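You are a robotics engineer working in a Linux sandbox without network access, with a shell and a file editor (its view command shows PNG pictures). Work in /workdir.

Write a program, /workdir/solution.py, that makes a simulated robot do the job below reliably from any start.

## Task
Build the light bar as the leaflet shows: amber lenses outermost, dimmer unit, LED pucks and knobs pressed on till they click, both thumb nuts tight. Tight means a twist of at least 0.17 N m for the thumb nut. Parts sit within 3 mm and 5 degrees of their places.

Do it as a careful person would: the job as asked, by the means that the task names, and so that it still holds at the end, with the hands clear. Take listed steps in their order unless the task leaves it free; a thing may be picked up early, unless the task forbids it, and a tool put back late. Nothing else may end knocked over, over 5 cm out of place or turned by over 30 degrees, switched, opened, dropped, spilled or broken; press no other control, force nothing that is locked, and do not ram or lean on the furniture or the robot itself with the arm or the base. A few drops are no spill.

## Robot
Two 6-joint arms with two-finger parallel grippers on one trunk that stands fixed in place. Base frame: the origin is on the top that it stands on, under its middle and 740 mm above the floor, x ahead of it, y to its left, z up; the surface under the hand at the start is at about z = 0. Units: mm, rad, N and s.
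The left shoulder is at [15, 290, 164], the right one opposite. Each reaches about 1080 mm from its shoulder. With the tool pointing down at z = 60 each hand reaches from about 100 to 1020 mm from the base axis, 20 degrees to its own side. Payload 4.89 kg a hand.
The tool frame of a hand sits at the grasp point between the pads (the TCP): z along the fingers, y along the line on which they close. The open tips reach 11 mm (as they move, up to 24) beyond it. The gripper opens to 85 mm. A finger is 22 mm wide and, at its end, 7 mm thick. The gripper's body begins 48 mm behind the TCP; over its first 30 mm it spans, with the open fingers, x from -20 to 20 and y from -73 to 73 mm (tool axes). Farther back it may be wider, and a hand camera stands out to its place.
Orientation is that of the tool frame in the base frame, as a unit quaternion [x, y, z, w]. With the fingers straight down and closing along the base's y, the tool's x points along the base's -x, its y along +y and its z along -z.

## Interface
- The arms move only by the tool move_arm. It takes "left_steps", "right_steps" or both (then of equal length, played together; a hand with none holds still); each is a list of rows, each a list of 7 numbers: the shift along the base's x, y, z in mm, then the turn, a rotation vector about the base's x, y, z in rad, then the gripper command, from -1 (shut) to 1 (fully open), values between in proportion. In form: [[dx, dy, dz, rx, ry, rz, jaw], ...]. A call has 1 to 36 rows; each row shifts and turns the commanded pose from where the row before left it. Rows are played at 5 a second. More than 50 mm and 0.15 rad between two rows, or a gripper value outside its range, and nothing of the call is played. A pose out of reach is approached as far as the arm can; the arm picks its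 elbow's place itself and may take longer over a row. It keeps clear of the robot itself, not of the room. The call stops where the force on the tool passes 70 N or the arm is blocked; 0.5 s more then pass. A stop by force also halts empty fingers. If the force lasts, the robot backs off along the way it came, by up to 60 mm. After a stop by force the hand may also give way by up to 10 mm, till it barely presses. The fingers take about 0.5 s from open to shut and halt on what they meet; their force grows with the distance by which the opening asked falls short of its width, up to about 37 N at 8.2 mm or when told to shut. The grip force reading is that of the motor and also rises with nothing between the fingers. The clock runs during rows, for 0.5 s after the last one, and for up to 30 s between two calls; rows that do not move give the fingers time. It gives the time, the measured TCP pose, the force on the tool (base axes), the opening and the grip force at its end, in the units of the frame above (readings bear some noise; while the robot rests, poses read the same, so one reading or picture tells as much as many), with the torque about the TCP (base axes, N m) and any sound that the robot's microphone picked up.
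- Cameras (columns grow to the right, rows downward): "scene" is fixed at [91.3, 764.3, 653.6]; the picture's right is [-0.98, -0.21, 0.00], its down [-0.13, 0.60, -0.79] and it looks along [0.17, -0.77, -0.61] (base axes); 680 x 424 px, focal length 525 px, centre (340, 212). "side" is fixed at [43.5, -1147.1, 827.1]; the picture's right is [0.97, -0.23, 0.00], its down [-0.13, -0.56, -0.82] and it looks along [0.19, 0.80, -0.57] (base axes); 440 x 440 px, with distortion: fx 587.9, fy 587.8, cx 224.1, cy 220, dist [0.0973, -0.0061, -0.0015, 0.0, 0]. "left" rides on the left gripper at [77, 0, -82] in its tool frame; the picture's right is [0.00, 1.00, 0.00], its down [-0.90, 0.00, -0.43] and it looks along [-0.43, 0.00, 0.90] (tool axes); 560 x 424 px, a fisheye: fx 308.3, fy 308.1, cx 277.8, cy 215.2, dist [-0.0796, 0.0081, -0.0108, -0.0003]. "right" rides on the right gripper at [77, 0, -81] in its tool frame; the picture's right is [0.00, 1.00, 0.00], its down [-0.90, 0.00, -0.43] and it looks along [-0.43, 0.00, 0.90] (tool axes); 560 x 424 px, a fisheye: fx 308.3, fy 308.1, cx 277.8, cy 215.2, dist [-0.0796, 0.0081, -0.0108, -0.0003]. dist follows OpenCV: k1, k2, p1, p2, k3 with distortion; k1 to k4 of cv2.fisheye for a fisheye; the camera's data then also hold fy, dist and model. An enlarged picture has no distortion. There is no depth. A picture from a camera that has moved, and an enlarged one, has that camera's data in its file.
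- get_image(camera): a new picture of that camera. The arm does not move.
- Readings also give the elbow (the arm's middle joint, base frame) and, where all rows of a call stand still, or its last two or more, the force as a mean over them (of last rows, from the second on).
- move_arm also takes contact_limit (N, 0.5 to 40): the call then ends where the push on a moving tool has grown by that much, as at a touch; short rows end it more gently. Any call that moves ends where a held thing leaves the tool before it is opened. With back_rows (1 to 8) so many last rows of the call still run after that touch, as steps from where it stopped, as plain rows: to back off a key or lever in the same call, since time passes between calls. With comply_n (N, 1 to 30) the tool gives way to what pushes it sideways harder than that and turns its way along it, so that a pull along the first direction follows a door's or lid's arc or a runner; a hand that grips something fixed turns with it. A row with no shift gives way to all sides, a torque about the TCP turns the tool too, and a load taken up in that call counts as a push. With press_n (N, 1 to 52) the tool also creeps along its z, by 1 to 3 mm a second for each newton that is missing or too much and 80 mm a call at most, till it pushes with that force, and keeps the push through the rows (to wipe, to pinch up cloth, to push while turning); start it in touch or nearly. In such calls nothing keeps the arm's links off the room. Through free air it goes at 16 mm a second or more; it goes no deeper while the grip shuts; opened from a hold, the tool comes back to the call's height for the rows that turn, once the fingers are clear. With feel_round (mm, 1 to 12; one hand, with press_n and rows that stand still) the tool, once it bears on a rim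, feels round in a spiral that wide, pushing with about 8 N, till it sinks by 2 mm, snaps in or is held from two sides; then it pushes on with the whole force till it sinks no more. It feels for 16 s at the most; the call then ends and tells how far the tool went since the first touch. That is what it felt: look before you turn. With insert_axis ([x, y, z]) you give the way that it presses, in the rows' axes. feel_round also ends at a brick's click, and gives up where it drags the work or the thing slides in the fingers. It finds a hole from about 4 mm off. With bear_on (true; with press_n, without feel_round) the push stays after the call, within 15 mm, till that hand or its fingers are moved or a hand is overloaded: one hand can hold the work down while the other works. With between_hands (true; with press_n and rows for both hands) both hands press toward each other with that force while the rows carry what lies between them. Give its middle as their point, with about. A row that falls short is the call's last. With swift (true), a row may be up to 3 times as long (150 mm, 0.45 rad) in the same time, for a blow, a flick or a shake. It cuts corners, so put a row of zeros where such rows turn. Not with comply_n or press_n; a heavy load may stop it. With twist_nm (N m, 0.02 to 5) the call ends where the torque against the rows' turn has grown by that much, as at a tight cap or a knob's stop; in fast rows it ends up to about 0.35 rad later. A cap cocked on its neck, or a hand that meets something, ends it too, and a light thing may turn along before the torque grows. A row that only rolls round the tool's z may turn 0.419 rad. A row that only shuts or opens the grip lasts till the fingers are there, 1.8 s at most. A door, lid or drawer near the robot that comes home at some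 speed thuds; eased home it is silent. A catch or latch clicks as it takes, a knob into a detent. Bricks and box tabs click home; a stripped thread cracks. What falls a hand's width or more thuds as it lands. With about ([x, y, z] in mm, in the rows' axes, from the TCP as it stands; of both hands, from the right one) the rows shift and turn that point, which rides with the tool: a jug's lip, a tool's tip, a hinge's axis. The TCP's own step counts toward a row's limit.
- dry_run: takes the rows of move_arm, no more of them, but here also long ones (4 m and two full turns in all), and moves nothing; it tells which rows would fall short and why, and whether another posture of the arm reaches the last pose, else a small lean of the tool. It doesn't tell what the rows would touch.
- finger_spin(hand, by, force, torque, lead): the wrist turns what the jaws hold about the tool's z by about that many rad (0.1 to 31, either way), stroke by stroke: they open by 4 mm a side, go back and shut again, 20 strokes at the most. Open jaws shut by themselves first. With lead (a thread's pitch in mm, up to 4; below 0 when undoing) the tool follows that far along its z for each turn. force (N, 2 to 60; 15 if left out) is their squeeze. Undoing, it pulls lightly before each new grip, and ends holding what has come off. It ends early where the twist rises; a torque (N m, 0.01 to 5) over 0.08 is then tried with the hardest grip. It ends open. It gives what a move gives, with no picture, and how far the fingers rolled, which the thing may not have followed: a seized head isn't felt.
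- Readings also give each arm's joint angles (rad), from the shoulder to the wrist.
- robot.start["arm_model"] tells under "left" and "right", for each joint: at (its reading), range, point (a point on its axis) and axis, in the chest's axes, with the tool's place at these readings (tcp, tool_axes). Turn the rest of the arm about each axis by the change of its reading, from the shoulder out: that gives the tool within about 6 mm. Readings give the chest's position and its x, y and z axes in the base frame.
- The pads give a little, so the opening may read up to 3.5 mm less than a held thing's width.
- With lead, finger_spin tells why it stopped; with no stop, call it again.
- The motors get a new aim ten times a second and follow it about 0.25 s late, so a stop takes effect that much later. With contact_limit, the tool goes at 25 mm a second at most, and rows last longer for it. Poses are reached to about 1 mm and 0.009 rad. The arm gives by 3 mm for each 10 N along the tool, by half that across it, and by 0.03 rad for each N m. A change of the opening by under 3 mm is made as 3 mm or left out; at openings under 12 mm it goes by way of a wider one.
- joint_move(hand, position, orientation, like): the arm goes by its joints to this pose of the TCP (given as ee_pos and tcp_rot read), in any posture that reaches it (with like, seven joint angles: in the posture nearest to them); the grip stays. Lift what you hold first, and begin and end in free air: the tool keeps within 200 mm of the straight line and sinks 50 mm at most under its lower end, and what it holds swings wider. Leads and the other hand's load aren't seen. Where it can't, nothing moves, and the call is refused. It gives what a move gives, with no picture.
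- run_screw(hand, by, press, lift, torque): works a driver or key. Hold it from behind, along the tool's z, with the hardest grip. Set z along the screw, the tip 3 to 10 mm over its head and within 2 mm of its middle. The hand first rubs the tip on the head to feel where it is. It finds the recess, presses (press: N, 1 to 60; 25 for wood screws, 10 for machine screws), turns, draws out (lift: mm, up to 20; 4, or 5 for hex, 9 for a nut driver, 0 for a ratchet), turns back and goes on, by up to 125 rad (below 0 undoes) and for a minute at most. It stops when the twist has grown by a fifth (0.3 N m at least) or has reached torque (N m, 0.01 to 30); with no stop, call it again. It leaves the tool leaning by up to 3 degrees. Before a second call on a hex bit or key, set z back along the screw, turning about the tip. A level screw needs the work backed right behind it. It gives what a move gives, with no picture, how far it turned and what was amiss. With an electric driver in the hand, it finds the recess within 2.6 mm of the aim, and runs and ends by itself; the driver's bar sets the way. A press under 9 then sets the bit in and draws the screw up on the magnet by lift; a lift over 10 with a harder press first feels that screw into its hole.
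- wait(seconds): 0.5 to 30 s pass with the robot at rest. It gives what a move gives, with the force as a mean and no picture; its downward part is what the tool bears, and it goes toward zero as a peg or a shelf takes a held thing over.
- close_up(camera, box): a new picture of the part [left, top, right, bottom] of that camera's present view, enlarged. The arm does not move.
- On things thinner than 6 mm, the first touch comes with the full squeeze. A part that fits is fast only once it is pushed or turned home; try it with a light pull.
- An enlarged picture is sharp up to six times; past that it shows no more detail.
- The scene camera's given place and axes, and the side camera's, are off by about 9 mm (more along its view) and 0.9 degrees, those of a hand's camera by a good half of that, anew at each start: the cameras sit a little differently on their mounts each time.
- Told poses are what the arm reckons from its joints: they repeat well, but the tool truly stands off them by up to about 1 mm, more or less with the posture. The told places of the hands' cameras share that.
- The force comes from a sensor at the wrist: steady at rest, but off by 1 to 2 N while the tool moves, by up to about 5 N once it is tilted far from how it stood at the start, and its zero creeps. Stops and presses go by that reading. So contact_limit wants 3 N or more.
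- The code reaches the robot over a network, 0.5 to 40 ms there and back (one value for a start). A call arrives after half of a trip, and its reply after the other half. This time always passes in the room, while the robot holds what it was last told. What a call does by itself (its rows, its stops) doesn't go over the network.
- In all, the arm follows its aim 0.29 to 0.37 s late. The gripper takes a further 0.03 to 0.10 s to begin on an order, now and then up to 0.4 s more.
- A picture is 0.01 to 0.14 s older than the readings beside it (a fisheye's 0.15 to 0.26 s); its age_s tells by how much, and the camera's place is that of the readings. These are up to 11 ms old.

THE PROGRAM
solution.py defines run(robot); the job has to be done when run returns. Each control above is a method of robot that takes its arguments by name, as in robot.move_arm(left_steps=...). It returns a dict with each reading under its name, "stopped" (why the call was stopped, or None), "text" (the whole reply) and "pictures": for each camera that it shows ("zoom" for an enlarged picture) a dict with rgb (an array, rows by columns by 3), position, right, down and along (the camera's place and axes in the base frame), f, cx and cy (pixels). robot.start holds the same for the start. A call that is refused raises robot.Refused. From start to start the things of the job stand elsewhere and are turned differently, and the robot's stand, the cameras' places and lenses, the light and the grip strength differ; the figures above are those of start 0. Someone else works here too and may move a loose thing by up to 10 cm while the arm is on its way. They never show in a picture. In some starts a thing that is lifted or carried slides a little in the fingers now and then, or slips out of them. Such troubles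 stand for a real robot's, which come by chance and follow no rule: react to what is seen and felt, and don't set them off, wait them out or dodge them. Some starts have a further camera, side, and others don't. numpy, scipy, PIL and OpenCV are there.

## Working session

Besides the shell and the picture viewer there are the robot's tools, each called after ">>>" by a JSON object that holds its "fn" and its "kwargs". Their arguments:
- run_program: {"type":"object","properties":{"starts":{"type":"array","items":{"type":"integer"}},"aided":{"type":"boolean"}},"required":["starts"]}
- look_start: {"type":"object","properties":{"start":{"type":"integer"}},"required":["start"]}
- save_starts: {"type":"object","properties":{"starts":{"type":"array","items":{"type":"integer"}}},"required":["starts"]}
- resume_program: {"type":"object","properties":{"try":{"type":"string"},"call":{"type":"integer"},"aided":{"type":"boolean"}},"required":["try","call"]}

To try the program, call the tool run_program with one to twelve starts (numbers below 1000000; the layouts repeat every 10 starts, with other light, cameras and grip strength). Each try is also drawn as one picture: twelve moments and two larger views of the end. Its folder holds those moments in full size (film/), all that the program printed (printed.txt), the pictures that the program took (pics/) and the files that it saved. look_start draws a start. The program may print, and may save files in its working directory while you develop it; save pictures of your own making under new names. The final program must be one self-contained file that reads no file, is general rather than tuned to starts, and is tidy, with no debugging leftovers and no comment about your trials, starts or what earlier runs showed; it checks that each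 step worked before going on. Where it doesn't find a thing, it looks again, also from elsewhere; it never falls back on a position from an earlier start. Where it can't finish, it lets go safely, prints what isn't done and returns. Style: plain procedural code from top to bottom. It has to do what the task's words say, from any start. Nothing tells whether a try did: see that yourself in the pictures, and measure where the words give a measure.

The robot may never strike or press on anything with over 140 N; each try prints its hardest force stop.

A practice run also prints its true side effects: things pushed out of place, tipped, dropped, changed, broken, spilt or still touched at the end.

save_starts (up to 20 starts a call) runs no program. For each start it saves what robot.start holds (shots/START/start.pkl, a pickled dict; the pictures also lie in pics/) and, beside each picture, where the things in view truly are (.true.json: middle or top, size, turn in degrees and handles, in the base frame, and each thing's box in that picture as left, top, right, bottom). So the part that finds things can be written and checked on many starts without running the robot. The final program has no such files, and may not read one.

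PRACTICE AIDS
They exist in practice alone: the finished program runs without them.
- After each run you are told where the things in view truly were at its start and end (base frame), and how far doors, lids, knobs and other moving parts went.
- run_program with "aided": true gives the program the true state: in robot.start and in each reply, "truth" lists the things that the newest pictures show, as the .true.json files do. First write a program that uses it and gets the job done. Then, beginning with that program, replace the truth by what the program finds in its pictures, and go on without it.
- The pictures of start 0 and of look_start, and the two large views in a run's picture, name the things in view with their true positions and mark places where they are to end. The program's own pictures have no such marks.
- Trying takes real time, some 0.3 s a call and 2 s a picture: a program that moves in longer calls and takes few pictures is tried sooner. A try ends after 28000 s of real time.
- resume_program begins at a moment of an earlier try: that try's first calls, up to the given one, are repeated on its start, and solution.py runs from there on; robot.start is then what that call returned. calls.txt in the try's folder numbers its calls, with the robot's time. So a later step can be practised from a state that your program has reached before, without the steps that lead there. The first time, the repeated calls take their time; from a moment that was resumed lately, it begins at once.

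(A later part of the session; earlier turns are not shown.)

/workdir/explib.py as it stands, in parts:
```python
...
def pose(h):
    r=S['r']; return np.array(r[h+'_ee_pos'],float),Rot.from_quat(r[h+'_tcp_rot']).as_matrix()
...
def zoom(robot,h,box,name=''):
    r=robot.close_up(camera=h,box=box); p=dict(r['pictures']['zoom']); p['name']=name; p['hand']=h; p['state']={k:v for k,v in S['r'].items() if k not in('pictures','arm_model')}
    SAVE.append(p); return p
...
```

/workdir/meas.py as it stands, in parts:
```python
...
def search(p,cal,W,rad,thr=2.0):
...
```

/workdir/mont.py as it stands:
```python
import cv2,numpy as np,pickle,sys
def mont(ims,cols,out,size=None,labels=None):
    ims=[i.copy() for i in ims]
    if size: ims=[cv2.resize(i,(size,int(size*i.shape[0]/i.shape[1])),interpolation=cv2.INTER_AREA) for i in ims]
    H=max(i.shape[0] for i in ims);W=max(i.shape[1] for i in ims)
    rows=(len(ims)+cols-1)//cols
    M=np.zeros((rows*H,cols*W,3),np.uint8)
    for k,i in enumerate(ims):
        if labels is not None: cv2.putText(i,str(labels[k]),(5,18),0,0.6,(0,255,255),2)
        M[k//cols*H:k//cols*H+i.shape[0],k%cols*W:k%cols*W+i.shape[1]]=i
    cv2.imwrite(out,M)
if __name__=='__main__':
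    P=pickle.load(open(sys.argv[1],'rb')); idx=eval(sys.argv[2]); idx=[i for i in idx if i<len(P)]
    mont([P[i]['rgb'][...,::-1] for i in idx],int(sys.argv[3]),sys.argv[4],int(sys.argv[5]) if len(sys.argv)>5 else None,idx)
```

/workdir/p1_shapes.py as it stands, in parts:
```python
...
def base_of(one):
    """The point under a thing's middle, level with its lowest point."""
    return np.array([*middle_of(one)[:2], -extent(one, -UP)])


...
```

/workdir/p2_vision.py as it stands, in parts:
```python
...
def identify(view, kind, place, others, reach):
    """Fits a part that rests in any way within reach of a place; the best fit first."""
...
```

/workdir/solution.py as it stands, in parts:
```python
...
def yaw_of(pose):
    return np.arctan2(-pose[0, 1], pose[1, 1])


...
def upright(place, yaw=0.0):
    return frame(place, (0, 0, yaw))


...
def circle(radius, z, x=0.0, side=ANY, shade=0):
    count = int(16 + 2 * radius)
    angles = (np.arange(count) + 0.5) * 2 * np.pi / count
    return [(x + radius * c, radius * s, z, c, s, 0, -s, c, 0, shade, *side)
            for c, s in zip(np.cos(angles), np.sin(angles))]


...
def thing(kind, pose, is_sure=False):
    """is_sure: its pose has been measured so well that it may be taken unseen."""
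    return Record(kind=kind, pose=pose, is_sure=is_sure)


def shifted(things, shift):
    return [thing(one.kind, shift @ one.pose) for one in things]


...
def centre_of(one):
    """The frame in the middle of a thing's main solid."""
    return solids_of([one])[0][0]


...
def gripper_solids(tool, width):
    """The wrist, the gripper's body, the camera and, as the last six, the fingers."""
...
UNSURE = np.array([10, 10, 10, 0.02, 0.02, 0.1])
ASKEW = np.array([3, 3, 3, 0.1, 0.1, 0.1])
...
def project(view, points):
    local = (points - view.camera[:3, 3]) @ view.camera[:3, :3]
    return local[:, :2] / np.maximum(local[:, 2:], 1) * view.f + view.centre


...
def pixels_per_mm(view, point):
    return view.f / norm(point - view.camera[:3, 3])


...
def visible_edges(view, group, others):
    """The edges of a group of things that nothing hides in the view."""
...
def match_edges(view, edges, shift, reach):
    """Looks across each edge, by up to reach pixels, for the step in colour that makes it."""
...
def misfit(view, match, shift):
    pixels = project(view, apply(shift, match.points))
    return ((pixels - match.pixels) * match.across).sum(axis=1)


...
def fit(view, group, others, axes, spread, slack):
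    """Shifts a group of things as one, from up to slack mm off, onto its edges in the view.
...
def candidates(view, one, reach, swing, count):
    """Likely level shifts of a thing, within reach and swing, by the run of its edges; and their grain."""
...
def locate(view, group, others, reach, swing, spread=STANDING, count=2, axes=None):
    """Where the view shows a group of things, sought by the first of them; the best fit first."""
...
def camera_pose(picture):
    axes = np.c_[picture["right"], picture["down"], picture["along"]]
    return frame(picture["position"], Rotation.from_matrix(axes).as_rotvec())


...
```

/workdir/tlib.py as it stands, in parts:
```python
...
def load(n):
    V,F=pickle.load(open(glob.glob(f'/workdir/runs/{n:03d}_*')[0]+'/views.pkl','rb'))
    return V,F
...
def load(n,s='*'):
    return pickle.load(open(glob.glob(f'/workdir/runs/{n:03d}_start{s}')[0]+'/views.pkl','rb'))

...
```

View /workdir/v/a.png

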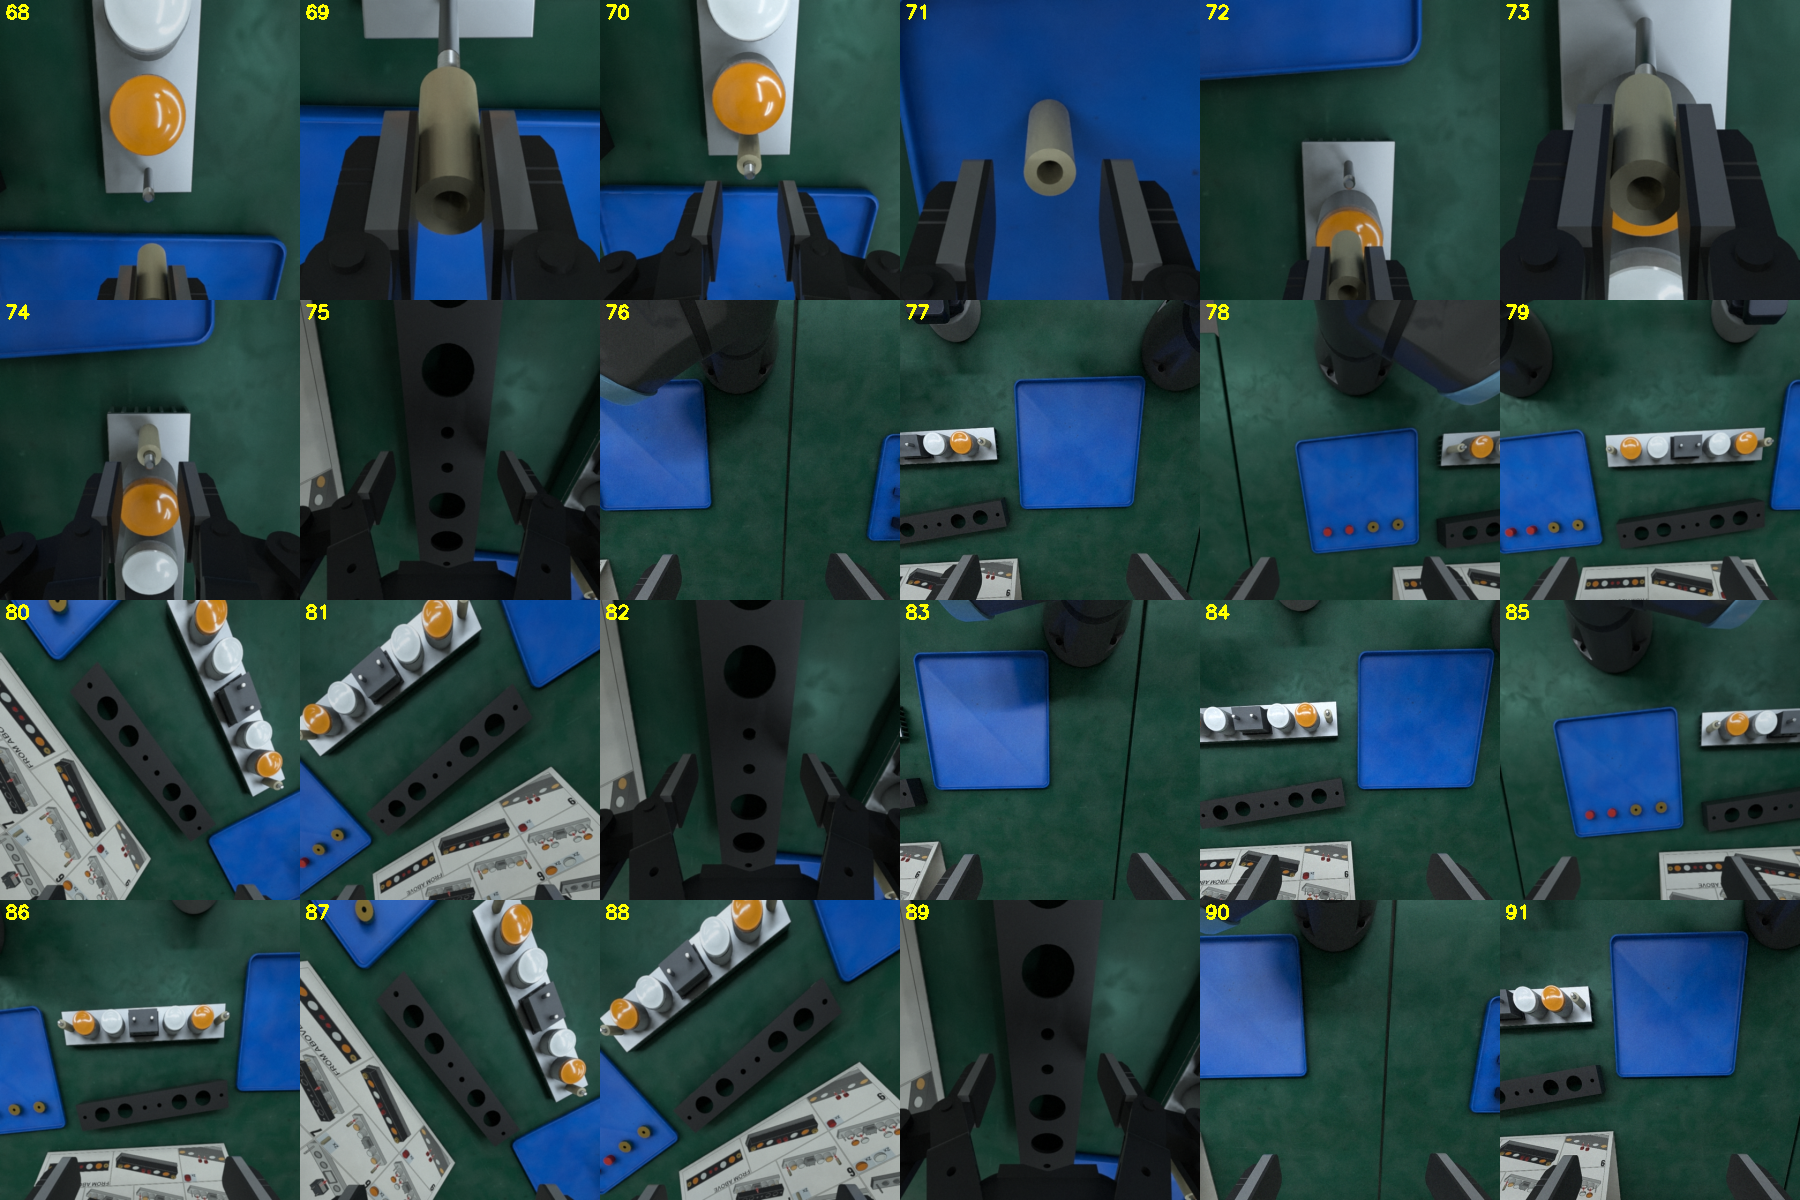

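```bash
cd /workdir && sed -n 760,985p solution.py
```

```text
def forearm_height(job, hand, tool):
    """The height of the forearm's end, which dips as the tool points away from the arm's foot."""
    wrist = tool @ frame((0, 0, -242))
    skew = np.arcsin(min(133 / norm(wrist[:2, 3] - job.foot[hand]), 1))
    outward = heading(bearing(job, hand, wrist) + side_of(hand) * skew)
    return wrist[2, 3] - 100 * np.sin(np.arctan2(outward @ tool[:3, 2], -tool[2, 2]))


def roomiest(job, hand, options, point):
    """Of options, each a tool pose, an opening and a cost, the best reachable one for work at a point."""
    solids = [solid for solid in obstacles(job) if 1.5 < gap(point[None], [solid])[0] < 300]
    ranked = []
    for option in options:
        twist = abs(wrapped(yaw_of(option.tool) - bearing(job, hand, option.tool) + 0.25 * side_of(hand)))
        if twist < 2.6 and forearm_height(job, hand, option.tool) > 128:
            room = gap(points_on(gripper_solids(option.tool, option.width)), solids).min()
            if room > 1.5:
                ranked.append(Record(**vars(option), hand=hand, rank=option.cost + twist + 0.5 * max(0, 8 - room)))
    for option in sorted(ranked, key=lambda option: option.rank)[:12]:
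        if can_reach(job, hand, raised(option.tool, CARRY_HEIGHT - point[2]), option.tool):
            return option
    return None


# ---------------------------------------------------------------- looking

def camera_pose(picture):
    axes = np.c_[picture["right"], picture["down"], picture["along"]]
    return frame(picture["position"], Rotation.from_matrix(axes).as_rotvec())


def take_view(job, hand, point, radius):
    """An enlarged picture of what lies within radius of a point."""
    job.tare = force_at_rest(job, hand)
    optics = job.robot.start["pictures"][hand]
    tool = tool_pose(job, hand)
    x, y, z = apply(inv(tool @ job.camera_in_tool[hand] @ job.mount[hand]), point)
    off_axis = np.arctan2(np.hypot(x, y), z)
    bent = off_axis * (1 + optics["dist"][0] * off_axis ** 2)
    middle = np.array([x, y]) / max(np.hypot(x, y), 1e-6) * bent * optics["f"]
    half = np.clip(optics["f"] * np.arctan(radius / norm((x, y, z))), 47, 170)
    size = np.array(optics["rgb"].shape[1::-1])
    middle = np.clip(middle + (optics["cx"], optics["cy"]), half, size - half)
    box = [int(value) for value in (*(middle - half), *(middle + half))]
    picture = job.robot.close_up(camera=hand, box=box)["pictures"]["zoom"]
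    image = cv2.GaussianBlur(picture["rgb"].astype(np.float32), (0, 0), 0.8)
    return Record(image=image, camera=camera_pose(picture) @ job.mount[hand], f=picture["f"],
                  centre=np.array([picture["cx"], picture["cy"]]) - 0.5,
                  noise=1 + 2 * np.median(norm(np.diff(image, axis=1), axis=2)),
                  hand=hand, gripper=gripper_solids(tool, opening(job, hand)))


def view_from(job, hand, point, yaw, lean, distance, radius):
    """Aims the hand's camera at a point and takes a view."""
    camera = pointing_down((0, 0, 0), yaw, lean) @ job.camera_in_tool[hand]
    travel(job, hand, pointing_down(point - distance * camera[:3, 2] - camera[:3, 3], yaw, lean))
    return take_view(job, hand, point, radius)


def overview(job, hand, x, y):
    """A wide view of the table round a spot."""
    make_room(job, hand)
    if not job.held:
        set_jaw(job, hand, OPEN)
    travel(job, hand, pointing_down((x + 70, y, 350), 0, 10 * DEGREE))
    return take_view(job, hand, (x, y, 0), 240)


def look_down_on(job, point, radius, unlike=None):
    """A view of a point from above, and from another side than an earlier view; None if no hand gets there."""
    for hand in nearest_first(point):
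        options = []
        for yaw in YAWS[::2]:
            for back in (20, 60, 100):
                tool = pointing_down(point + back * heading(yaw) + 1.7 * radius * UP, yaw)
                apart = norm((tool @ job.camera_in_tool[hand] - unlike.camera)[:2, 3]) if unlike else 0
                options.append(Record(tool=tool, width=OPEN, cost=back / 50 - min(apart, 90) / 20))
        make_room(job, hand)
        set_jaw(job, hand, OPEN)
        best = roomiest(job, hand, options, point)
        if best and travel(job, hand, best.tool):
            return take_view(job, hand, point, radius)
    return None


def find_bar(job, hands):
    """Seeks the bar, as far as it is built, in wide views; True if it is found."""
    lead = next((one for one in job.bar if one.kind == "cover"), job.bar[0])
    for x, y in ((290, 60), (290, 230), (290, -230), (400, 0)):
        for hand in hands:
            view = overview(job, hand, x, y * side_of(hand))
            guess = upright((x, y * side_of(hand), 0), yaw_of(lead.pose)) @ inv(job.bar[0].pose)
            group = shifted([lead] + without(job.bar, lead), guess)
            for result in locate(view, group, held_things(job), 260, np.pi / 2, UNSURE):
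                pose = upright((*result.pose[:2, 3], lead.pose[2, 3]), yaw_of(result.pose))
                job.bar = shifted(job.bar, pose @ inv(lead.pose))
                return True
    return False


def calibrate(job, hand):
    """Finds how the camera sits on its mount, from views of the heat sink from several sides."""
    make_room(job, hand)
    sink = job.bar[0]
    samples = []
    for twist, lean in ((0, 35), (70, 0), (0, 0), (-70, 0), (-70, 30)):
        yaw = bearing(job, hand, sink.pose) - twist * DEGREE * side_of(hand)
        view = view_from(job, hand, apply(sink.pose, (0, 0, PLATE)), yaw, lean * DEGREE, 250, 120)
        for result in locate(view, [sink], [], 30, 0.06, UNSURE)[:1]:
            samples.append((view.camera, inv(view.camera) @ result.pose))

    def poses(x):
        return sink.pose @ upright(x[:3], x[3] / 100), frame(x[4:7], x[7:] / 100)

    def errors(x):
        pose, mount = poses(x)
        return np.ravel([change_between(pose, camera @ mount @ seen) / np.repeat((0.4, 0.003), 3)
                         for camera, seen in samples])

    if len(samples) < 4:
        return False
    spread = (10, 10, 0.5, 10, 6, 6, 6, 0.6, 0.6, 0.6)
    x = least_squares(lambda x: np.r_[errors(x), x / spread], np.zeros(10), loss="soft_l1").x
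    if np.median(np.abs(errors(x))) > 2:
        return False
    pose, mount = poses(x)
    job.bar = shifted(job.bar, raised(pose, -pose[2, 3]) @ inv(sink.pose))
    job.mount[hand] = job.mount[hand] @ mount
    return True


def floor_at(job, place):
    in_tray = gap(np.array([[*place[:2], TRAY_FLOOR]]), job.trays)[0] < 0
    return TRAY_FLOOR if in_tray else 0.0


def loose_part(job, kind, pose, support):
    """A part at a measured pose, set on the floor if it is about there. A sleeve is the same either way up."""
    if kind == "spacer sleeve" and pose[2, 2] < -0.5:
        pose = pose @ frame(SHAPES[kind].face * UP, (np.pi, 0, 0))
    base = base_of(thing(kind, pose))
    height = base[2] - floor_at(job, base)
    return thing(kind, raised(pose, -height if height < 3.5 else 0), support > 0.75)


def is_missing(job, kind):
    return sum(part.kind == kind for part in job.loose) < sum(step.kind == kind for step in job.steps)


def sightings(job, kind, place):
    """Parts of a kind, on the floor or on other things near a place, that two views agree on."""
    known = job.bar + job.loose
    bulky = [one for one in known if SHAPES[one.kind].radius > 10]
    levels = {25 * round((one.pose[2, 3] + SHAPES[one.kind].face) / 25) for one in bulky
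              if gap(np.array([[*place, middle_of(one)[2]]]), solids_of([one]))[0] < 30}
    points = [np.array([*place, level]) for level in levels - {0} | {floor_at(job, place)}]
    first = look_down_on(job, np.mean(points, axis=0), SHAPES[kind].radius + 55)
    second = first and look_down_on(job, np.mean(points, axis=0), SHAPES[kind].radius + 55, first)
    core = min(SHAPES[kind].solids[0][1][2], 7)
    found = []
    for view, other in ((first, second), (second, first)) if second else ():
        for result in sum((identify(view, kind, point, known, 45) for point in points), []):
            seen = thing(kind, result.pose)
            check = fit(other, [seen], known, centre_of(seen), ASKEW, 2.5)
            letdowns = sum(norm(middle_of(one) - middle_of(seen)) < 12 for one in job.dead_ends)
            fits_in = kind == "cover" or gap(middle_of(seen)[None], solids_of(bulky))[0] > core - 3
            if check.support > 0.6 and fits_in and not would_hide(view, seen, known):
                found.append(Record(pose=check.pose, score=(result.score + check.score) / (1 + letdowns),
                                    support=min(result.support, check.support), letdowns=letdowns))
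    return best_first(found)


def seek(job, kind, views):
    """Looks closely where a fallen part may lie: under its fall, at patches of its tint, along bar and cover."""
    model = SHAPES[kind]
    spots = patches(views, model.tint, POST + job.backdrop + solids_of(job.bar + job.loose))
    spots = [pose[:2, 3] for pose, (a, b, _) in sorted(spots, key=lambda patch: -min(patch[1][:2]))
             if min(a, b) > 3 and max(a, b) < model.radius + 60 and pose[0, 3] > 100]
    long_things = job.bar[:1] + [one for one in job.loose if one.kind == "cover"]
    along = [apply(one.pose, (x, 0, 0))[:2] for one in long_things for x in (28, -28, 84, -84, 140, -140)]
    along.sort(key=lambda place: sum(norm(place - fall) for fall in job.lost_at[:1]))
    found = []
    for place in spots[:1] + job.lost_at[:1] + spots[1:8] + along:
        found = best_first(found + sightings(job, kind, place))
        if found and found[0].support > (0.72 if found[0].score > 90 else 0.8) and not found[0].letdowns:
            break
    if found:
        job.loose.insert(0, loose_part(job, kind, found[0].pose, found[0].support))
    return bool(found)


def survey(job):
    """Lists the trays and the loose parts anew, from wide views of the bench that differ each time."""
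    dx, dy, _ = 50 * min(job.surveys, 1) * heading(2.4 * job.surveys)
    job.surveys += 1
    spots = [(hand, 300 + dx, (y + dy) * side_of(hand)) for hand in HANDS for y in (400, 130)]
    views = [overview(job, *spot) for spot in spots]
    job.trays = [(pose, size) for pose, size in patches(views, BLUE, []) if min(size[:2]) > 100]
    kinds = list(dict.fromkeys(step.kind for step in job.steps))
    found = []
    for view, (_, x, y) in zip(views, spots):
        for kind in kinds:
            guess = thing(kind, upright((x, y, 0 if kind == "cover" else TRAY_FLOOR), np.pi / 2))
            results = locate(view, [guess], job.bar, 240, np.pi / 2, count=10 if SHAPES[kind].is_round else 2)
            found += [(result.score, kind, result.pose) for result in results]
    job.loose = []
    for _, kind, pose in sorted(found, key=lambda entry: -entry[0]):
        place = np.array([*pose[:2, 3], floor_at(job, pose[:3, 3])])
        taken = job.backdrop + solids_of(job.bar + job.loose + [one for one in job.dead_ends if one.kind == kind])
        if is_missing(job, kind) and gap(place[None] + 5 * UP, taken)[0] > 5:
            job.loose.append(thing(kind, upright(place, yaw_of(pose))))
    job.backdrop = job.backdrop or backdrop_of(patches(views, GREY, solids_of(job.bar + job.loose)))
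    for kind in kinds:
        while is_missing(job, kind):
            if not seek(job, kind, views):
                break


def look_at_bar(job, hand, point):
    """Measures anew where the bar stands; gives the view, or None if the bar isn't there."""
    view = take_view(job, hand, point, 85)
    bar = shifted(job.bar, frame((0, 0, -job.bar[0].pose[2, 3])))
    others = job.loose + held_things(job)
    for slack in (2.5, 6):
```

```bash
cd /workdir && cat tlib.py | head -60; sed -n 1,60p t44.py; grep -n '"cover"' solution.py | head -20; sed -n 300,324p solution.py; ls runs/049_start196/pics/*zoom.png | sed 's/.*pics.//' | sort -n | sed -n '76p;80p;81p;82p;83p;87p;88p;89p;90p'; cat runs/049_start196/pics/$(ls runs/049_start196/pics/*zoom.png | sed 's/.*pics.//' | sort -n | sed -n 76p | sed 's/png/json/')
```

```text
import pickle,time,glob
exec(open('/workdir/p1_shapes.py').read()+open('/workdir/p2_vision.py').read())
from mont import mont
np.set_printoptions(precision=2,suppress=True,linewidth=200)
def load(n):
    V,F=pickle.load(open(glob.glob(f'/workdir/runs/{n:03d}_*')[0]+'/views.pkl','rb'))
    return V,F
def mk(d):
    v=Record(**d); v.image=cv2.GaussianBlur(cv2.imdecode(d['png'],1)[...,::-1].astype(np.float32),(0,0),0.8)
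    v.bar=[Record(kind=k,pose=p) for k,p in d['bar']]; v.loose=[Record(kind=k,pose=p) for k,p in d['loose']]
    return v

def load(n,s='*'):
    return pickle.load(open(glob.glob(f'/workdir/runs/{n:03d}_start{s}')[0]+'/views.pkl','rb'))

def overlay(v,part,others=[],scale=1):
    im=cv2.imdecode(v.png,1).copy()
    e=visible_edges(v,[part],list(others))
    if len(e):
        fin=max(2.0,0.4*pixels_per_mm(v,e[:,:3].mean(0))); m=match_edges(v,e,np.eye(4),fin)
        good={tuple(p) for p,r in zip(m.points,misfit(v,m,np.eye(4))) if abs(r)<.45*fin}
        for p,q in zip(e[:,:3],project(v,e[:,:3])):
            cv2.circle(im,tuple(int(round(x*16)) for x in q),26,(0,255,0) if tuple(p) in good else (0,0,255),-1,cv2.LINE_AA,4)
    return im
exec(open('main.py').read())
import pickle,glob,re,sys
np.set_printoptions(precision=1,suppress=True,linewidth=200)
def mk(d):
    v=Record(**d); v.image=cv2.GaussianBlur(cv2.imdecode(d['png'],1)[...,::-1].astype(np.float32),(0,0),0.8); return v
rows=[]
for d in sorted(glob.glob('runs/035_start*')+glob.glob('runs/046_*')):
    V,F=pickle.load(open(d+'/views.pkl','rb')); prev=None
    for v in V:
        if v['by']=='look_at_held' and prev=='look_at_bar':
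            kind,grip=v['held']; view=mk(v); tool=v['tool']; part=thing(kind,tool@grip); bar=[thing(*t) for t in v['bar']]
            w=grip_width(kind,grip); pads=tool@frame((tip_reach(w)-7)*UP)
            a=fit(view,[part],bar,pads,GRIPPED,1.5); b=fit(view,[part],bar,pads,GRIPPED*(1,1,1,1,0.05,1),1.5)
            t=turn_of(inv(pads)@a.shift@pads)[1]/DEGREE
            e=view.camera[:3,3]-middle_of(part); ang=np.degrees(np.arccos(e@part.pose[:3,2]/norm(e)))
            rows.append((kind,d[5:],v['id'],ang,t,a.score,b.score,a.support,b.support,(inv(part.pose)@a.pose)[:3,3],(inv(part.pose)@b.pose)[:3,3]))
        prev=v['by']
pickle.dump(rows,open('held.pkl','wb'))
for k in dict.fromkeys(r[0] for r in rows):
    R=[r for r in rows if r[0]==k]; print(k,len(R),'median tilt %.1f'%np.median([r[4] for r in R]),'p90 %.1f'%np.percentile([abs(r[4]) for r in R],90))
for r in rows:
    if abs(r[4])>2.5: print(r[0],r[1],r[2],'view %.0f tilt %.1f free %d tight %d (%.2f %.2f)'%r[3:9],r[9],r[10])
209:    "cover": cover(),
849:    lead = next((one for one in job.bar if one.kind == "cover"), job.bar[0])
927:            fits_in = kind == "cover" or gap(middle_of(seen)[None], solids_of(bulky))[0] > core - 3
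940:    long_things = job.bar[:1] + [one for one in job.loose if one.kind == "cover"]
964:            guess = thing(kind, upright((x, y, 0 if kind == "cover" else TRAY_FLOOR), np.pi / 2))
1016:    if held.kind == "cover":
1137:    beside = [solid for solid in others if part.kind != "cover" and gap(pose[None, :3, 3], [solid])[0] < 40]
1296:        aside = seat[:3, 1] * np.sign(seat[0, 1]) * 100 if step.kind == "cover" else above[:3, 0] * (-25, -25, 0)
1318:    elif step.kind == "cover":
1402:    others = job.bar if step.kind != "cover" else []
1535:             ("cover", "heat sink", (0.0,), PLATE, 12, 1, None),
def gap(points, solids):
    """The distance from each point to the nearest solid, below zero inside one."""
    nearest = np.full(len(points), 1000.0)
    for pose, (a, b, half_height) in solids:
        x, y, z = np.abs(pose[:3, :3].T @ (points - pose[:3, 3]).T)
        if b > 0:
            sideways = np.maximum(x - a, y - b)
        else:
            radius = np.sqrt(x * x + y * y)
            sideways = np.maximum(radius - a, -b - radius) if b else radius - a
        nearest = np.minimum(nearest, np.maximum(sideways, z - half_height))
    return nearest


# ---------------------------------------------------------------- measuring in a picture
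# A spread tells how far a pose may be off: along, then about, three axes.

STANDING = np.array([10, 10, 0.7, 0.004, 0.004, 0.1])
UNSURE = np.array([10, 10, 10, 0.02, 0.02, 0.1])
ASKEW = np.array([3, 3, 3, 0.1, 0.1, 0.1])
ANYHOW = np.array([4, 4, 4, 0.2, 0.2, 0.2])
LOOSE_FIT = np.array([1, 1, 0.01, 0.001, 0.001, 0.001])
GRIPPED = np.array([3, 1, 3, 0.005, 0.1, 0.005])


598_zoom.png
614_zoom.png
618_zoom.png
622_zoom.png
629_zoom.png
644_zoom.png
649_zoom.png
653_zoom.png
660_zoom.png
{"position": [403.7, -151.9, 156.4], "right": [-0.9867, -0.1626, -0.0047], "down": [-0.1488, 0.8905, 0.4298], "along": [-0.0658, 0.4247, -0.9029], "f": 344.6, "cx": 269.5, "cy": 232.1, "age_s": 0.207}
```

```bash
cd /workdir && sed -n 150,298p solution.py
```

```text
def dimmer_unit():
    rows = rectangle(25, 18, 38) + rectangle(25, 18, 0.4)
    for x, y in ((25, 18), (25, -18), (-25, 18), (-25, -18)):
        rows += line(x, y, 0, 38, np.arctan2(y, x))
    for x in SHAFTS:
        rows += circle(2.1, 56, x) + wall(3, 38, 55, x)
    shafts = [block(3, 0, 38, 56, x) for x in SHAFTS]
    return shape(rows, [block(25, 18, 0, 38)] + shafts, 38, 14, is_round=False)


def reflector_cup():
    rows = circle(20, 34.5) + circle(17, 33.5, side=NEAR) + circle(20, 0) + circle(17, 1, side=NEAR)
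    rows += wall(20, 0, 34.5) + circle(8, 13.4) + circle(16.2, 28, side=FAR)
    return shape(rows, [block(20, 0, 0, 34.5)], 34.5, 10,
                 hollow=[block(20, -17, 0, 34.5), block(20, -8, 12, 13.4)])


def lens(tint):
    rows = circle(19, 13.4) + circle(19, 6) + wall(19, 6, 13.4) + circle(16.5, 1) + circle(15.5, 0)
    return shape(rows, [block(19, 0, 6, 13.4), block(16.5, 0, 0, 6), block(11, 0, 13.4, 17.5)], 13.4, 7, tint)


def spacer_sleeve():
    rows = wall(7, 0, 43)
    for z in (0, 43):
        rows += circle(7, z) + circle(3.53, z, shade=LIGHTER)
    return shape(rows, [block(7, 0, 0, 43)], 43, 24)


def cover():
    rows = rectangle(154, 28, 46)
    for places, radius in ((RINGS, 15.6), (SHAFTS, 4.6), (STUDS, 3.6)):
        for x in places:
            rows += circle(radius, 46, x)
    return shape(rows, [block(154, 28, 0, 46)], 46, 18, is_round=False)


def thumb_nut():
    rows = circle(12, 13) + circle(12.1, 4.3) + wall(12, 4.3, 13) + circle(7, 0)
    rows += circle(3.35, 13, shade=LIGHTER) + circle(4.1, 0) + circle(3.2, 0.9, shade=LIGHTER)
    return shape(rows, [block(12, 0, 4.3, 13), block(7, 0, 0, 4.3)], 13, 3, BRASS)


def knob():
    rows = circle(9, 14.1) + circle(8, 15.2) + circle(9, 0.15) + wall(9.25, 0, 14)
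    rows += circle(4.2, 0) + circle(3.15, 0.8, shade=LIGHTER)
    return shape(rows, [block(9, 0, 0, 15)], 14.5, 3, RED)


SHAPES = {
    "heat sink": heat_sink(),
    "peg": shape(circle(2.1, 0) + circle(3.05, -1), [block(3, 0, -9, 0)], 0),
    "dimmer unit": dimmer_unit(),
    "LED puck": shape(circle(13, 10.5) + circle(13, 0.8) + wall(13, 0, 10.5) + circle(6, 12.6),
                      [block(13, 0, 0, 10.5), block(7, 0, 10.5, 12.6)], 10.5, 3),
    "reflector cup": reflector_cup(),
    "amber lens": lens(AMBER),
    "opal lens": lens(GREY),
    "spacer sleeve": spacer_sleeve(),
    "cover": cover(),
    "thumb nut": thumb_nut(),
    "knob": knob(),
}
POST = [block(55, 0, 0, 100), block(95, 36, 0, 135)]


def thing(kind, pose, is_sure=False):
    """is_sure: its pose has been measured so well that it may be taken unseen."""
    return Record(kind=kind, pose=pose, is_sure=is_sure)


def shifted(things, shift):
    return [thing(one.kind, shift @ one.pose) for one in things]


def without(things, one):
    return [other for other in things if other is not one]


def solids_of(things):
    return [(one.pose @ pose, size) for one in things for pose, size in SHAPES[one.kind].solids]


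def centre_of(one):
    """The frame in the middle of a thing's main solid."""
    return solids_of([one])[0][0]


def middle_of(one):
    return centre_of(one)[:3, 3]


def extent(one, direction):
    """How far a thing reaches in a direction, from the origin."""
    reaches = []
    for pose, (a, b, half_height) in solids_of([one]):
        x, y, z = np.abs(direction @ pose[:3, :3])
        sideways = a * x + b * y if b else a * np.hypot(x, y)
        reaches.append(direction @ pose[:3, 3] + sideways + half_height * z)
    return max(reaches)


def width_of(one, direction):
    return extent(one, direction) + extent(one, -direction)


def base_of(one):
    """The point under a thing's middle, level with its lowest point."""
    return np.array([*middle_of(one)[:2], -extent(one, -UP)])


def footprint(one):
    """Points along a thing's edges, brought down to the height of a tray's rim."""
    return apply(one.pose, SHAPES[one.kind].edges[:, :3]) * (1, 1, 0) + 8 * UP


def stands(one):
    return tilt_of(one.pose) < 8 * DEGREE


def tip_reach(width):
    """How far the fingertips reach beyond the TCP at an opening."""
    return 24 - 13 * ((width - 14) / 71) ** 2


def gripper_solids(tool, width):
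    """The wrist, the gripper's body, the camera and, as the last six, the fingers."""
    tip = tip_reach(width)
    parts = [block(45, 45, -290, -160), block(38, 38, -160, -78), block(20, 73, -80, -48),
             block(17, 22, -120, -84, x=81), block(14, 30, -122, -82, x=-42)]
    for sign in (1, -1):
        parts += [block(11, 3.5, tip - 38, tip, y=sign * (width / 2 + 3.5)),
                  block(11, 6.5, tip - 38, tip - 7, y=sign * (width / 2 + 6.5)),
                  block(18, 15, -50, tip - 38, y=sign * (width / 2 + 15))]
    return [(tool @ pose, size) for pose, size in parts]


def fingertip_height(tool, width):
    return apply(tool, [(x, 0, tip_reach(width)) for x in (-11, 11)])[:, 2].min()


def points_on(solids):
    """Points spread through box solids, their corners among them."""
    points = []
    for pose, size in solids:
        axes = [np.linspace(-half, half, min(2 + int(half / 3.5), 10)) for half in size]
        points.append(apply(pose, np.stack(np.meshgrid(*axes), -1).reshape(-1, 3)))
    return np.vstack(points)
```

```bash
cd /workdir && cat > t45.py <<'EOF'
import json,glob,re,sys
exec(open('solution.py').read())
from mont import mont
np.set_printoptions(precision=2,suppress=True,linewidth=200)
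def zooms(run,s): return sorted(glob.glob(f'runs/{run:03d}_start{s}/pics/*zoom.png'),key=lambda p:int(re.search(r'(\d+)_zoom',p)[1]))
def mk(p,gripper=[]):
    j=json.load(open(p[:-3]+'json')); im=cv2.imread(p)
    image=cv2.GaussianBlur(im[...,::-1].astype(np.float32),(0,0),0.8)
    return Record(image=image,im=im,camera=camera_pose(j),f=j['f'],centre=np.array([j['cx'],j['cy']])-.5,noise=1+2*np.median(norm(np.diff(image,axis=1),axis=2)),gripper=gripper)
def overlay(v,part,others=[]):
    im=(np.clip((v.im/255.)**0.6,0,1)*255).astype(np.uint8).copy()
    e=visible_edges(v,[part],list(others))
    if len(e):
        fin=max(2.0,0.4*pixels_per_mm(v,e[:,:3].mean(0))); m=match_edges(v,e,np.eye(4),fin)
        good={tuple(p) for p,r in zip(m.points,misfit(v,m,np.eye(4))) if abs(r)<.45*fin}
        for p,q in zip(e[:,:3],project(v,e[:,:3])):
            cv2.circle(im,tuple(int(round(x*16)) for x in q),20,(0,255,0) if tuple(p) in good else (0,0,255),-1,cv2.LINE_AA,4)
    return im
if __name__=='__main__':
    z=zooms(49,196); ims=[]
    v=mk(z[79]); r=locate(v,[thing('cover',upright((400,-50,0),np.pi/2))],[],150,np.pi/2,UNSURE)
    print([(x.support,x.score,x.pose[:3,3],yaw_of(x.pose)) for x in r]); P=r[0].pose; P=upright((*P[:2,3],0),yaw_of(P))
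    for i in (75,79,80,81,82,89):
        v=mk(z[i]); part=thing('cover',P)
        if i in (75,82,89):
            cam=np.eye(4); cam[:3,:3]=np.c_[(0,1,0),(-.9026,0,-.4305),(-.4305,0,.9026)]; cam[:3,3]=(77,0,-82)
            v.gripper=gripper_solids(v.camera@inv(cam),68)
        sh,cell=candidates(v,part,12,0.1,2)
        for s in sh:
            m=shifted([part],s)
            a=fit(v,m,[],centre_of(m[0]),UNSURE,4); a=fit(v,[thing('cover',a.pose)],[],centre_of(m[0]),ASKEW,2)
            print(i,'noise %.1f'%v.noise,a.support,a.score,a.pose[:3,3],yaw_of(a.pose))
            if s is sh[0]: ims.append(overlay(v,thing('cover',a.pose)))
        if not sh: print(i,'none')
    mont(ims,3,'v/a.png',600,[str(i) for i in range(len(ims))])
EOF
python3 t45.py
```

```text
[(np.float64(0.9977876106194691), np.int64(450), array([389.48, -73.45,  -0.8 ]), np.float64(1.735161988795983)), (np.float64(0.9977876106194691), np.int64(450), array([389.48, -73.45,  -0.8 ]), np.float64(1.7351167886157237))]
75 noise 2.5 0.9846743295019157 253 [389.74 -78.11  -2.  ] 1.7355226565510384
75 noise 2.5 0.9808429118773946 251 [389.75 -78.11  -2.  ] 1.7355137468078041
79 noise 2.8 0.9977876106194691 450 [389.47 -73.45  -0.79] 1.7351523506377784
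79 noise 2.8 0.9977876106194691 450 [389.48 -73.45  -0.81] 1.7352162768601427
80 noise 3.3 0.9911504424778761 444 [388.82 -76.22  -1.54] 1.7353069405885768
80 noise 3.3 0.9911504424778761 444 [388.83 -76.22  -1.54] 1.7353005698984103
81 noise 3.1 0.9911504424778761 444 [392.08 -74.05  -1.62] 1.735784521602304
81 noise 3.1 0.2323008849557522 -242 [398.73 -72.95  -2.65] 1.8038121968455498
82 noise 2.5 0.9816176470588235 262 [389.63 -78.49  -1.83] 1.7356049754462166
82 noise 2.5 0.9816176470588235 262 [389.63 -78.49  -1.83] 1.7356130472891227
89 noise 2.5 0.9811320754716981 255 [389.66 -78.24  -1.86] 1.735659546480525
89 noise 2.5 0.9849056603773585 257 [389.66 -78.24  -1.86] 1.735654554715312
```

View /workdir/v/a.png

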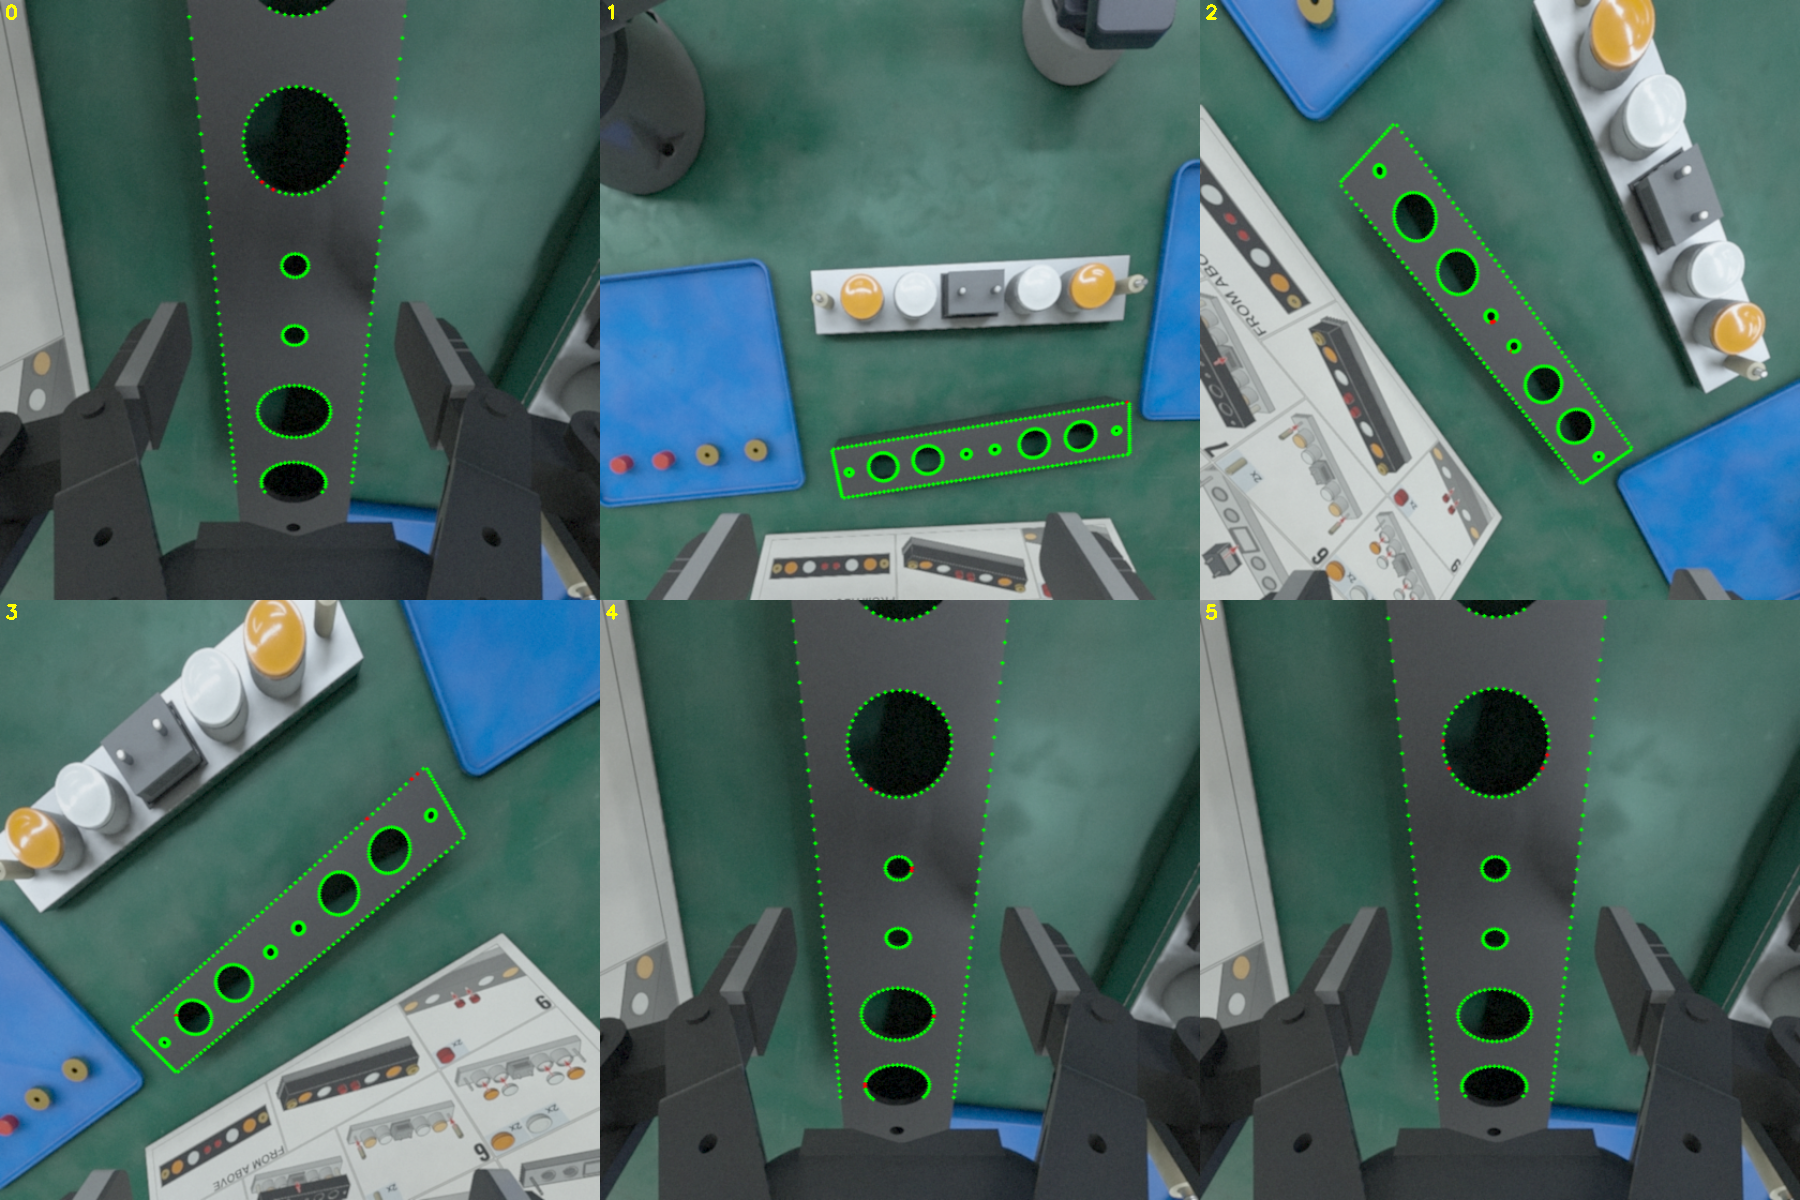

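```bash
cd /workdir && cat > t46.py <<'EOF'
from t45 import *
z=zooms(49,196)
v=mk(z[75]); cam=np.eye(4); cam[:3,:3]=np.c_[(0,1,0),(-.9026,0,-.4305),(-.4305,0,.9026)]; cam[:3,3]=(77,0,-82)
v.gripper=gripper_solids(v.camera@inv(cam),68)
print((v.camera@inv(cam)))
v.camera[2,3]+=2
for dx,dy in ((0,0),(1,1),(-1,2),(0,-2)):
    part=thing('cover',upright((389.7+dx,-78.1+dy,0),1.7355))
    found=locate(v,[part],[],8,0.1)
    print('found',[(round(r.support,2),r.score,r.pose[:3,3]) for r in found])
    rv=identify(v,'cover',base_of(part),[],12)
    print('rivals',[(round(r.support,2),r.score,r.pose[:3,3],r.pose[:3,2],round(yaw_of(r.pose),2)) for r in rv[:6]])
EOF
python3 t46.py; sed -n '560,612p' runs/049_start196/calls.txt | tr '\n' ';'
```

```text
[[  0.16  -0.99   0.   391.56]
 [ -0.99  -0.16  -0.   -75.93]
 [  0.    -0.    -1.    74.34]
 [  0.     0.     0.     1.  ]]
found [(np.float64(0.99), np.int64(241), array([389.78, -78.1 ,  -0.  ]))]
rivals [(np.float64(1.0), np.int64(257), array([373.22, -71.53,  29.38]), array([0.96, 0.16, 0.23]), np.float64(1.92)), (np.float64(1.0), np.int64(247), array([406.74, -85.56,  30.56]), array([-0.95, -0.16,  0.25]), np.float64(-1.49)), (np.float64(0.99), np.int64(246), array([389.75, -78.1 ,  -0.01]), array([ 0., -0.,  1.]), np.float64(-1.41)), (np.float64(0.99), np.int64(246), array([389.75, -78.1 ,  -0.01]), array([ 0., -0.,  1.]), np.float64(-1.41)), (np.float64(0.99), np.int64(245), array([389.76, -78.1 ,  -0.01]), array([ 0., -0.,  1.]), np.float64(-1.41)), (np.float64(0.99), np.int64(245), array([389.75, -78.1 ,  -0.01]), array([ 0., -0.,  1.]), np.float64(-1.41))]
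found [(np.float64(0.98), np.int64(239), array([389.78, -78.11,   0.  ])), (np.float64(0.97), np.int64(234), array([389.78, -78.09,  -0.01]))]
rivals [(np.float64(1.0), np.int64(254), array([373.01, -70.14,  29.29]), array([0.96, 0.16, 0.23]), np.float64(1.64)), (np.float64(0.99), np.int64(245), array([389.76, -78.11,  -0.  ]), array([ 0., -0.,  1.]), np.float64(-1.41)), (np.float64(0.99), np.int64(245), array([389.74, -78.11,  -0.  ]), array([ 0., -0.,  1.]), np.float64(-1.41)), (np.float64(0.99), np.int64(244), array([389.75, -78.1 ,  -0.01]), array([ 0., -0.,  1.]), np.float64(-1.41)), (np.float64(0.99), np.int64(244), array([389.75, -78.1 ,  -0.01]), array([ 0., -0.,  1.]), np.float64(-1.41)), (np.float64(1.0), np.int64(244), array([405.6 , -79.09,  30.36]), array([-0.95, -0.16,  0.25]), np.float64(-1.43))]
found [(np.float64(0.99), np.int64(241), array([389.78, -78.1 ,  -0.  ]))]
rivals [(np.float64(1.0), np.int64(258), array([372.96, -69.98,  29.35]), array([0.96, 0.16, 0.23]), np.float64(1.79)), (np.float64(0.99), np.int64(247), array([389.74, -78.1 ,  -0.01]), array([ 0., -0.,  1.]), np.float64(-1.41)), (np.float64(0.99), np.int64(247), array([389.73, -78.1 ,  -0.01]), array([ 0., -0.,  1.]), np.float64(-1.41)), (np.float64(1.0), np.int64(246), array([406.33, -83.69,  30.21]), array([-0.95, -0.16,  0.25]), np.float64(-1.38)), (np.float64(0.99), np.int64(244), array([389.76, -78.1 ,  -0.01]), array([ 0., -0.,  1.]), np.float64(-1.41)), (np.float64(0.99), np.int64(244), array([389.74, -78.1 ,  -0.01]), array([ 0., -0.,  1.]), np.float64(-1.41))]
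found [(np.float64(0.98), np.int64(237), array([389.78, -78.1 ,  -0.  ]))]
rivals [(np.float64(1.0), np.int64(256), array([373.53, -73.45,  29.4 ]), array([0.96, 0.16, 0.23]), np.float64(1.91)), (np.float64(1.0), np.int64(247), array([407.06, -87.59,  30.5 ]), array([-0.95, -0.16,  0.25]), np.float64(-1.48)), (np.float64(0.99), np.int64(246), array([389.74, -78.1 ,  -0.01]), array([ 0., -0.,  1.]), np.float64(-1.41)), (np.float64(0.99), np.int64(246), array([389.75, -78.1 ,  -0.01]), array([ 0., -0.,  1.]), np.float64(-1.41)), (np.float64(0.99), np.int64(244), array([389.75, -78.1 ,  -0.01]), array([ 0., -0.,  1.]), np.float64(-1.41)), (np.float64(0.99), np.int64(244), array([389.74, -78.1 ,  -0.01]), array([ 0., -0.,  1.]), np.float64(-1.41))]
560 885.3 s close_up;561 888.4 s move_arm;562 890.3 s move_arm;563 891.3 s wait;564 891.4 s close_up;565 894.5 s move_arm;566 895.5 s wait;567 895.5 s close_up;568 903.3 s dry_run;569 906.4 s move_arm;570 907.4 s wait;571 907.4 s close_up;572 907.6 s dry_run;573 911.9 s move_arm;574 912.9 s wait;575 912.9 s close_up;576 942.9 s dry_run;577 943.0 s dry_run;578 948.5 s move_arm;579 951.5 s move_arm;580 952.6 s wait;581 952.6 s close_up;582 970.2 s move_arm;583 974.5 s move_arm;584 976.7 s move_arm;585 977.7 s wait;586 977.7 s close_up;587 980.8 s move_arm;588 981.8 s wait;589 981.9 s close_up;590 985.4 s move_arm;591 987.3 s move_arm;592 988.3 s wait;593 988.3 s close_up;594 991.5 s move_arm;595 992.5 s wait;596 992.6 s close_up;597 999.6 s dry_run;598 1002.7 s move_arm;599 1003.7 s wait;600 1003.7 s close_up;601 1003.9 s dry_run;602 1008.2 s move_arm;603 1009.2 s wait;604 1009.2 s close_up;605 1039.3 s dry_run;606 1039.3 s dry_run;607 1044.8 s move_arm;608 1047.9 s move_arm;609 1048.9 s wait;610 1048.9 s close_up;611 1063.6 s move_arm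;612 1067.9 s move_arm;
```

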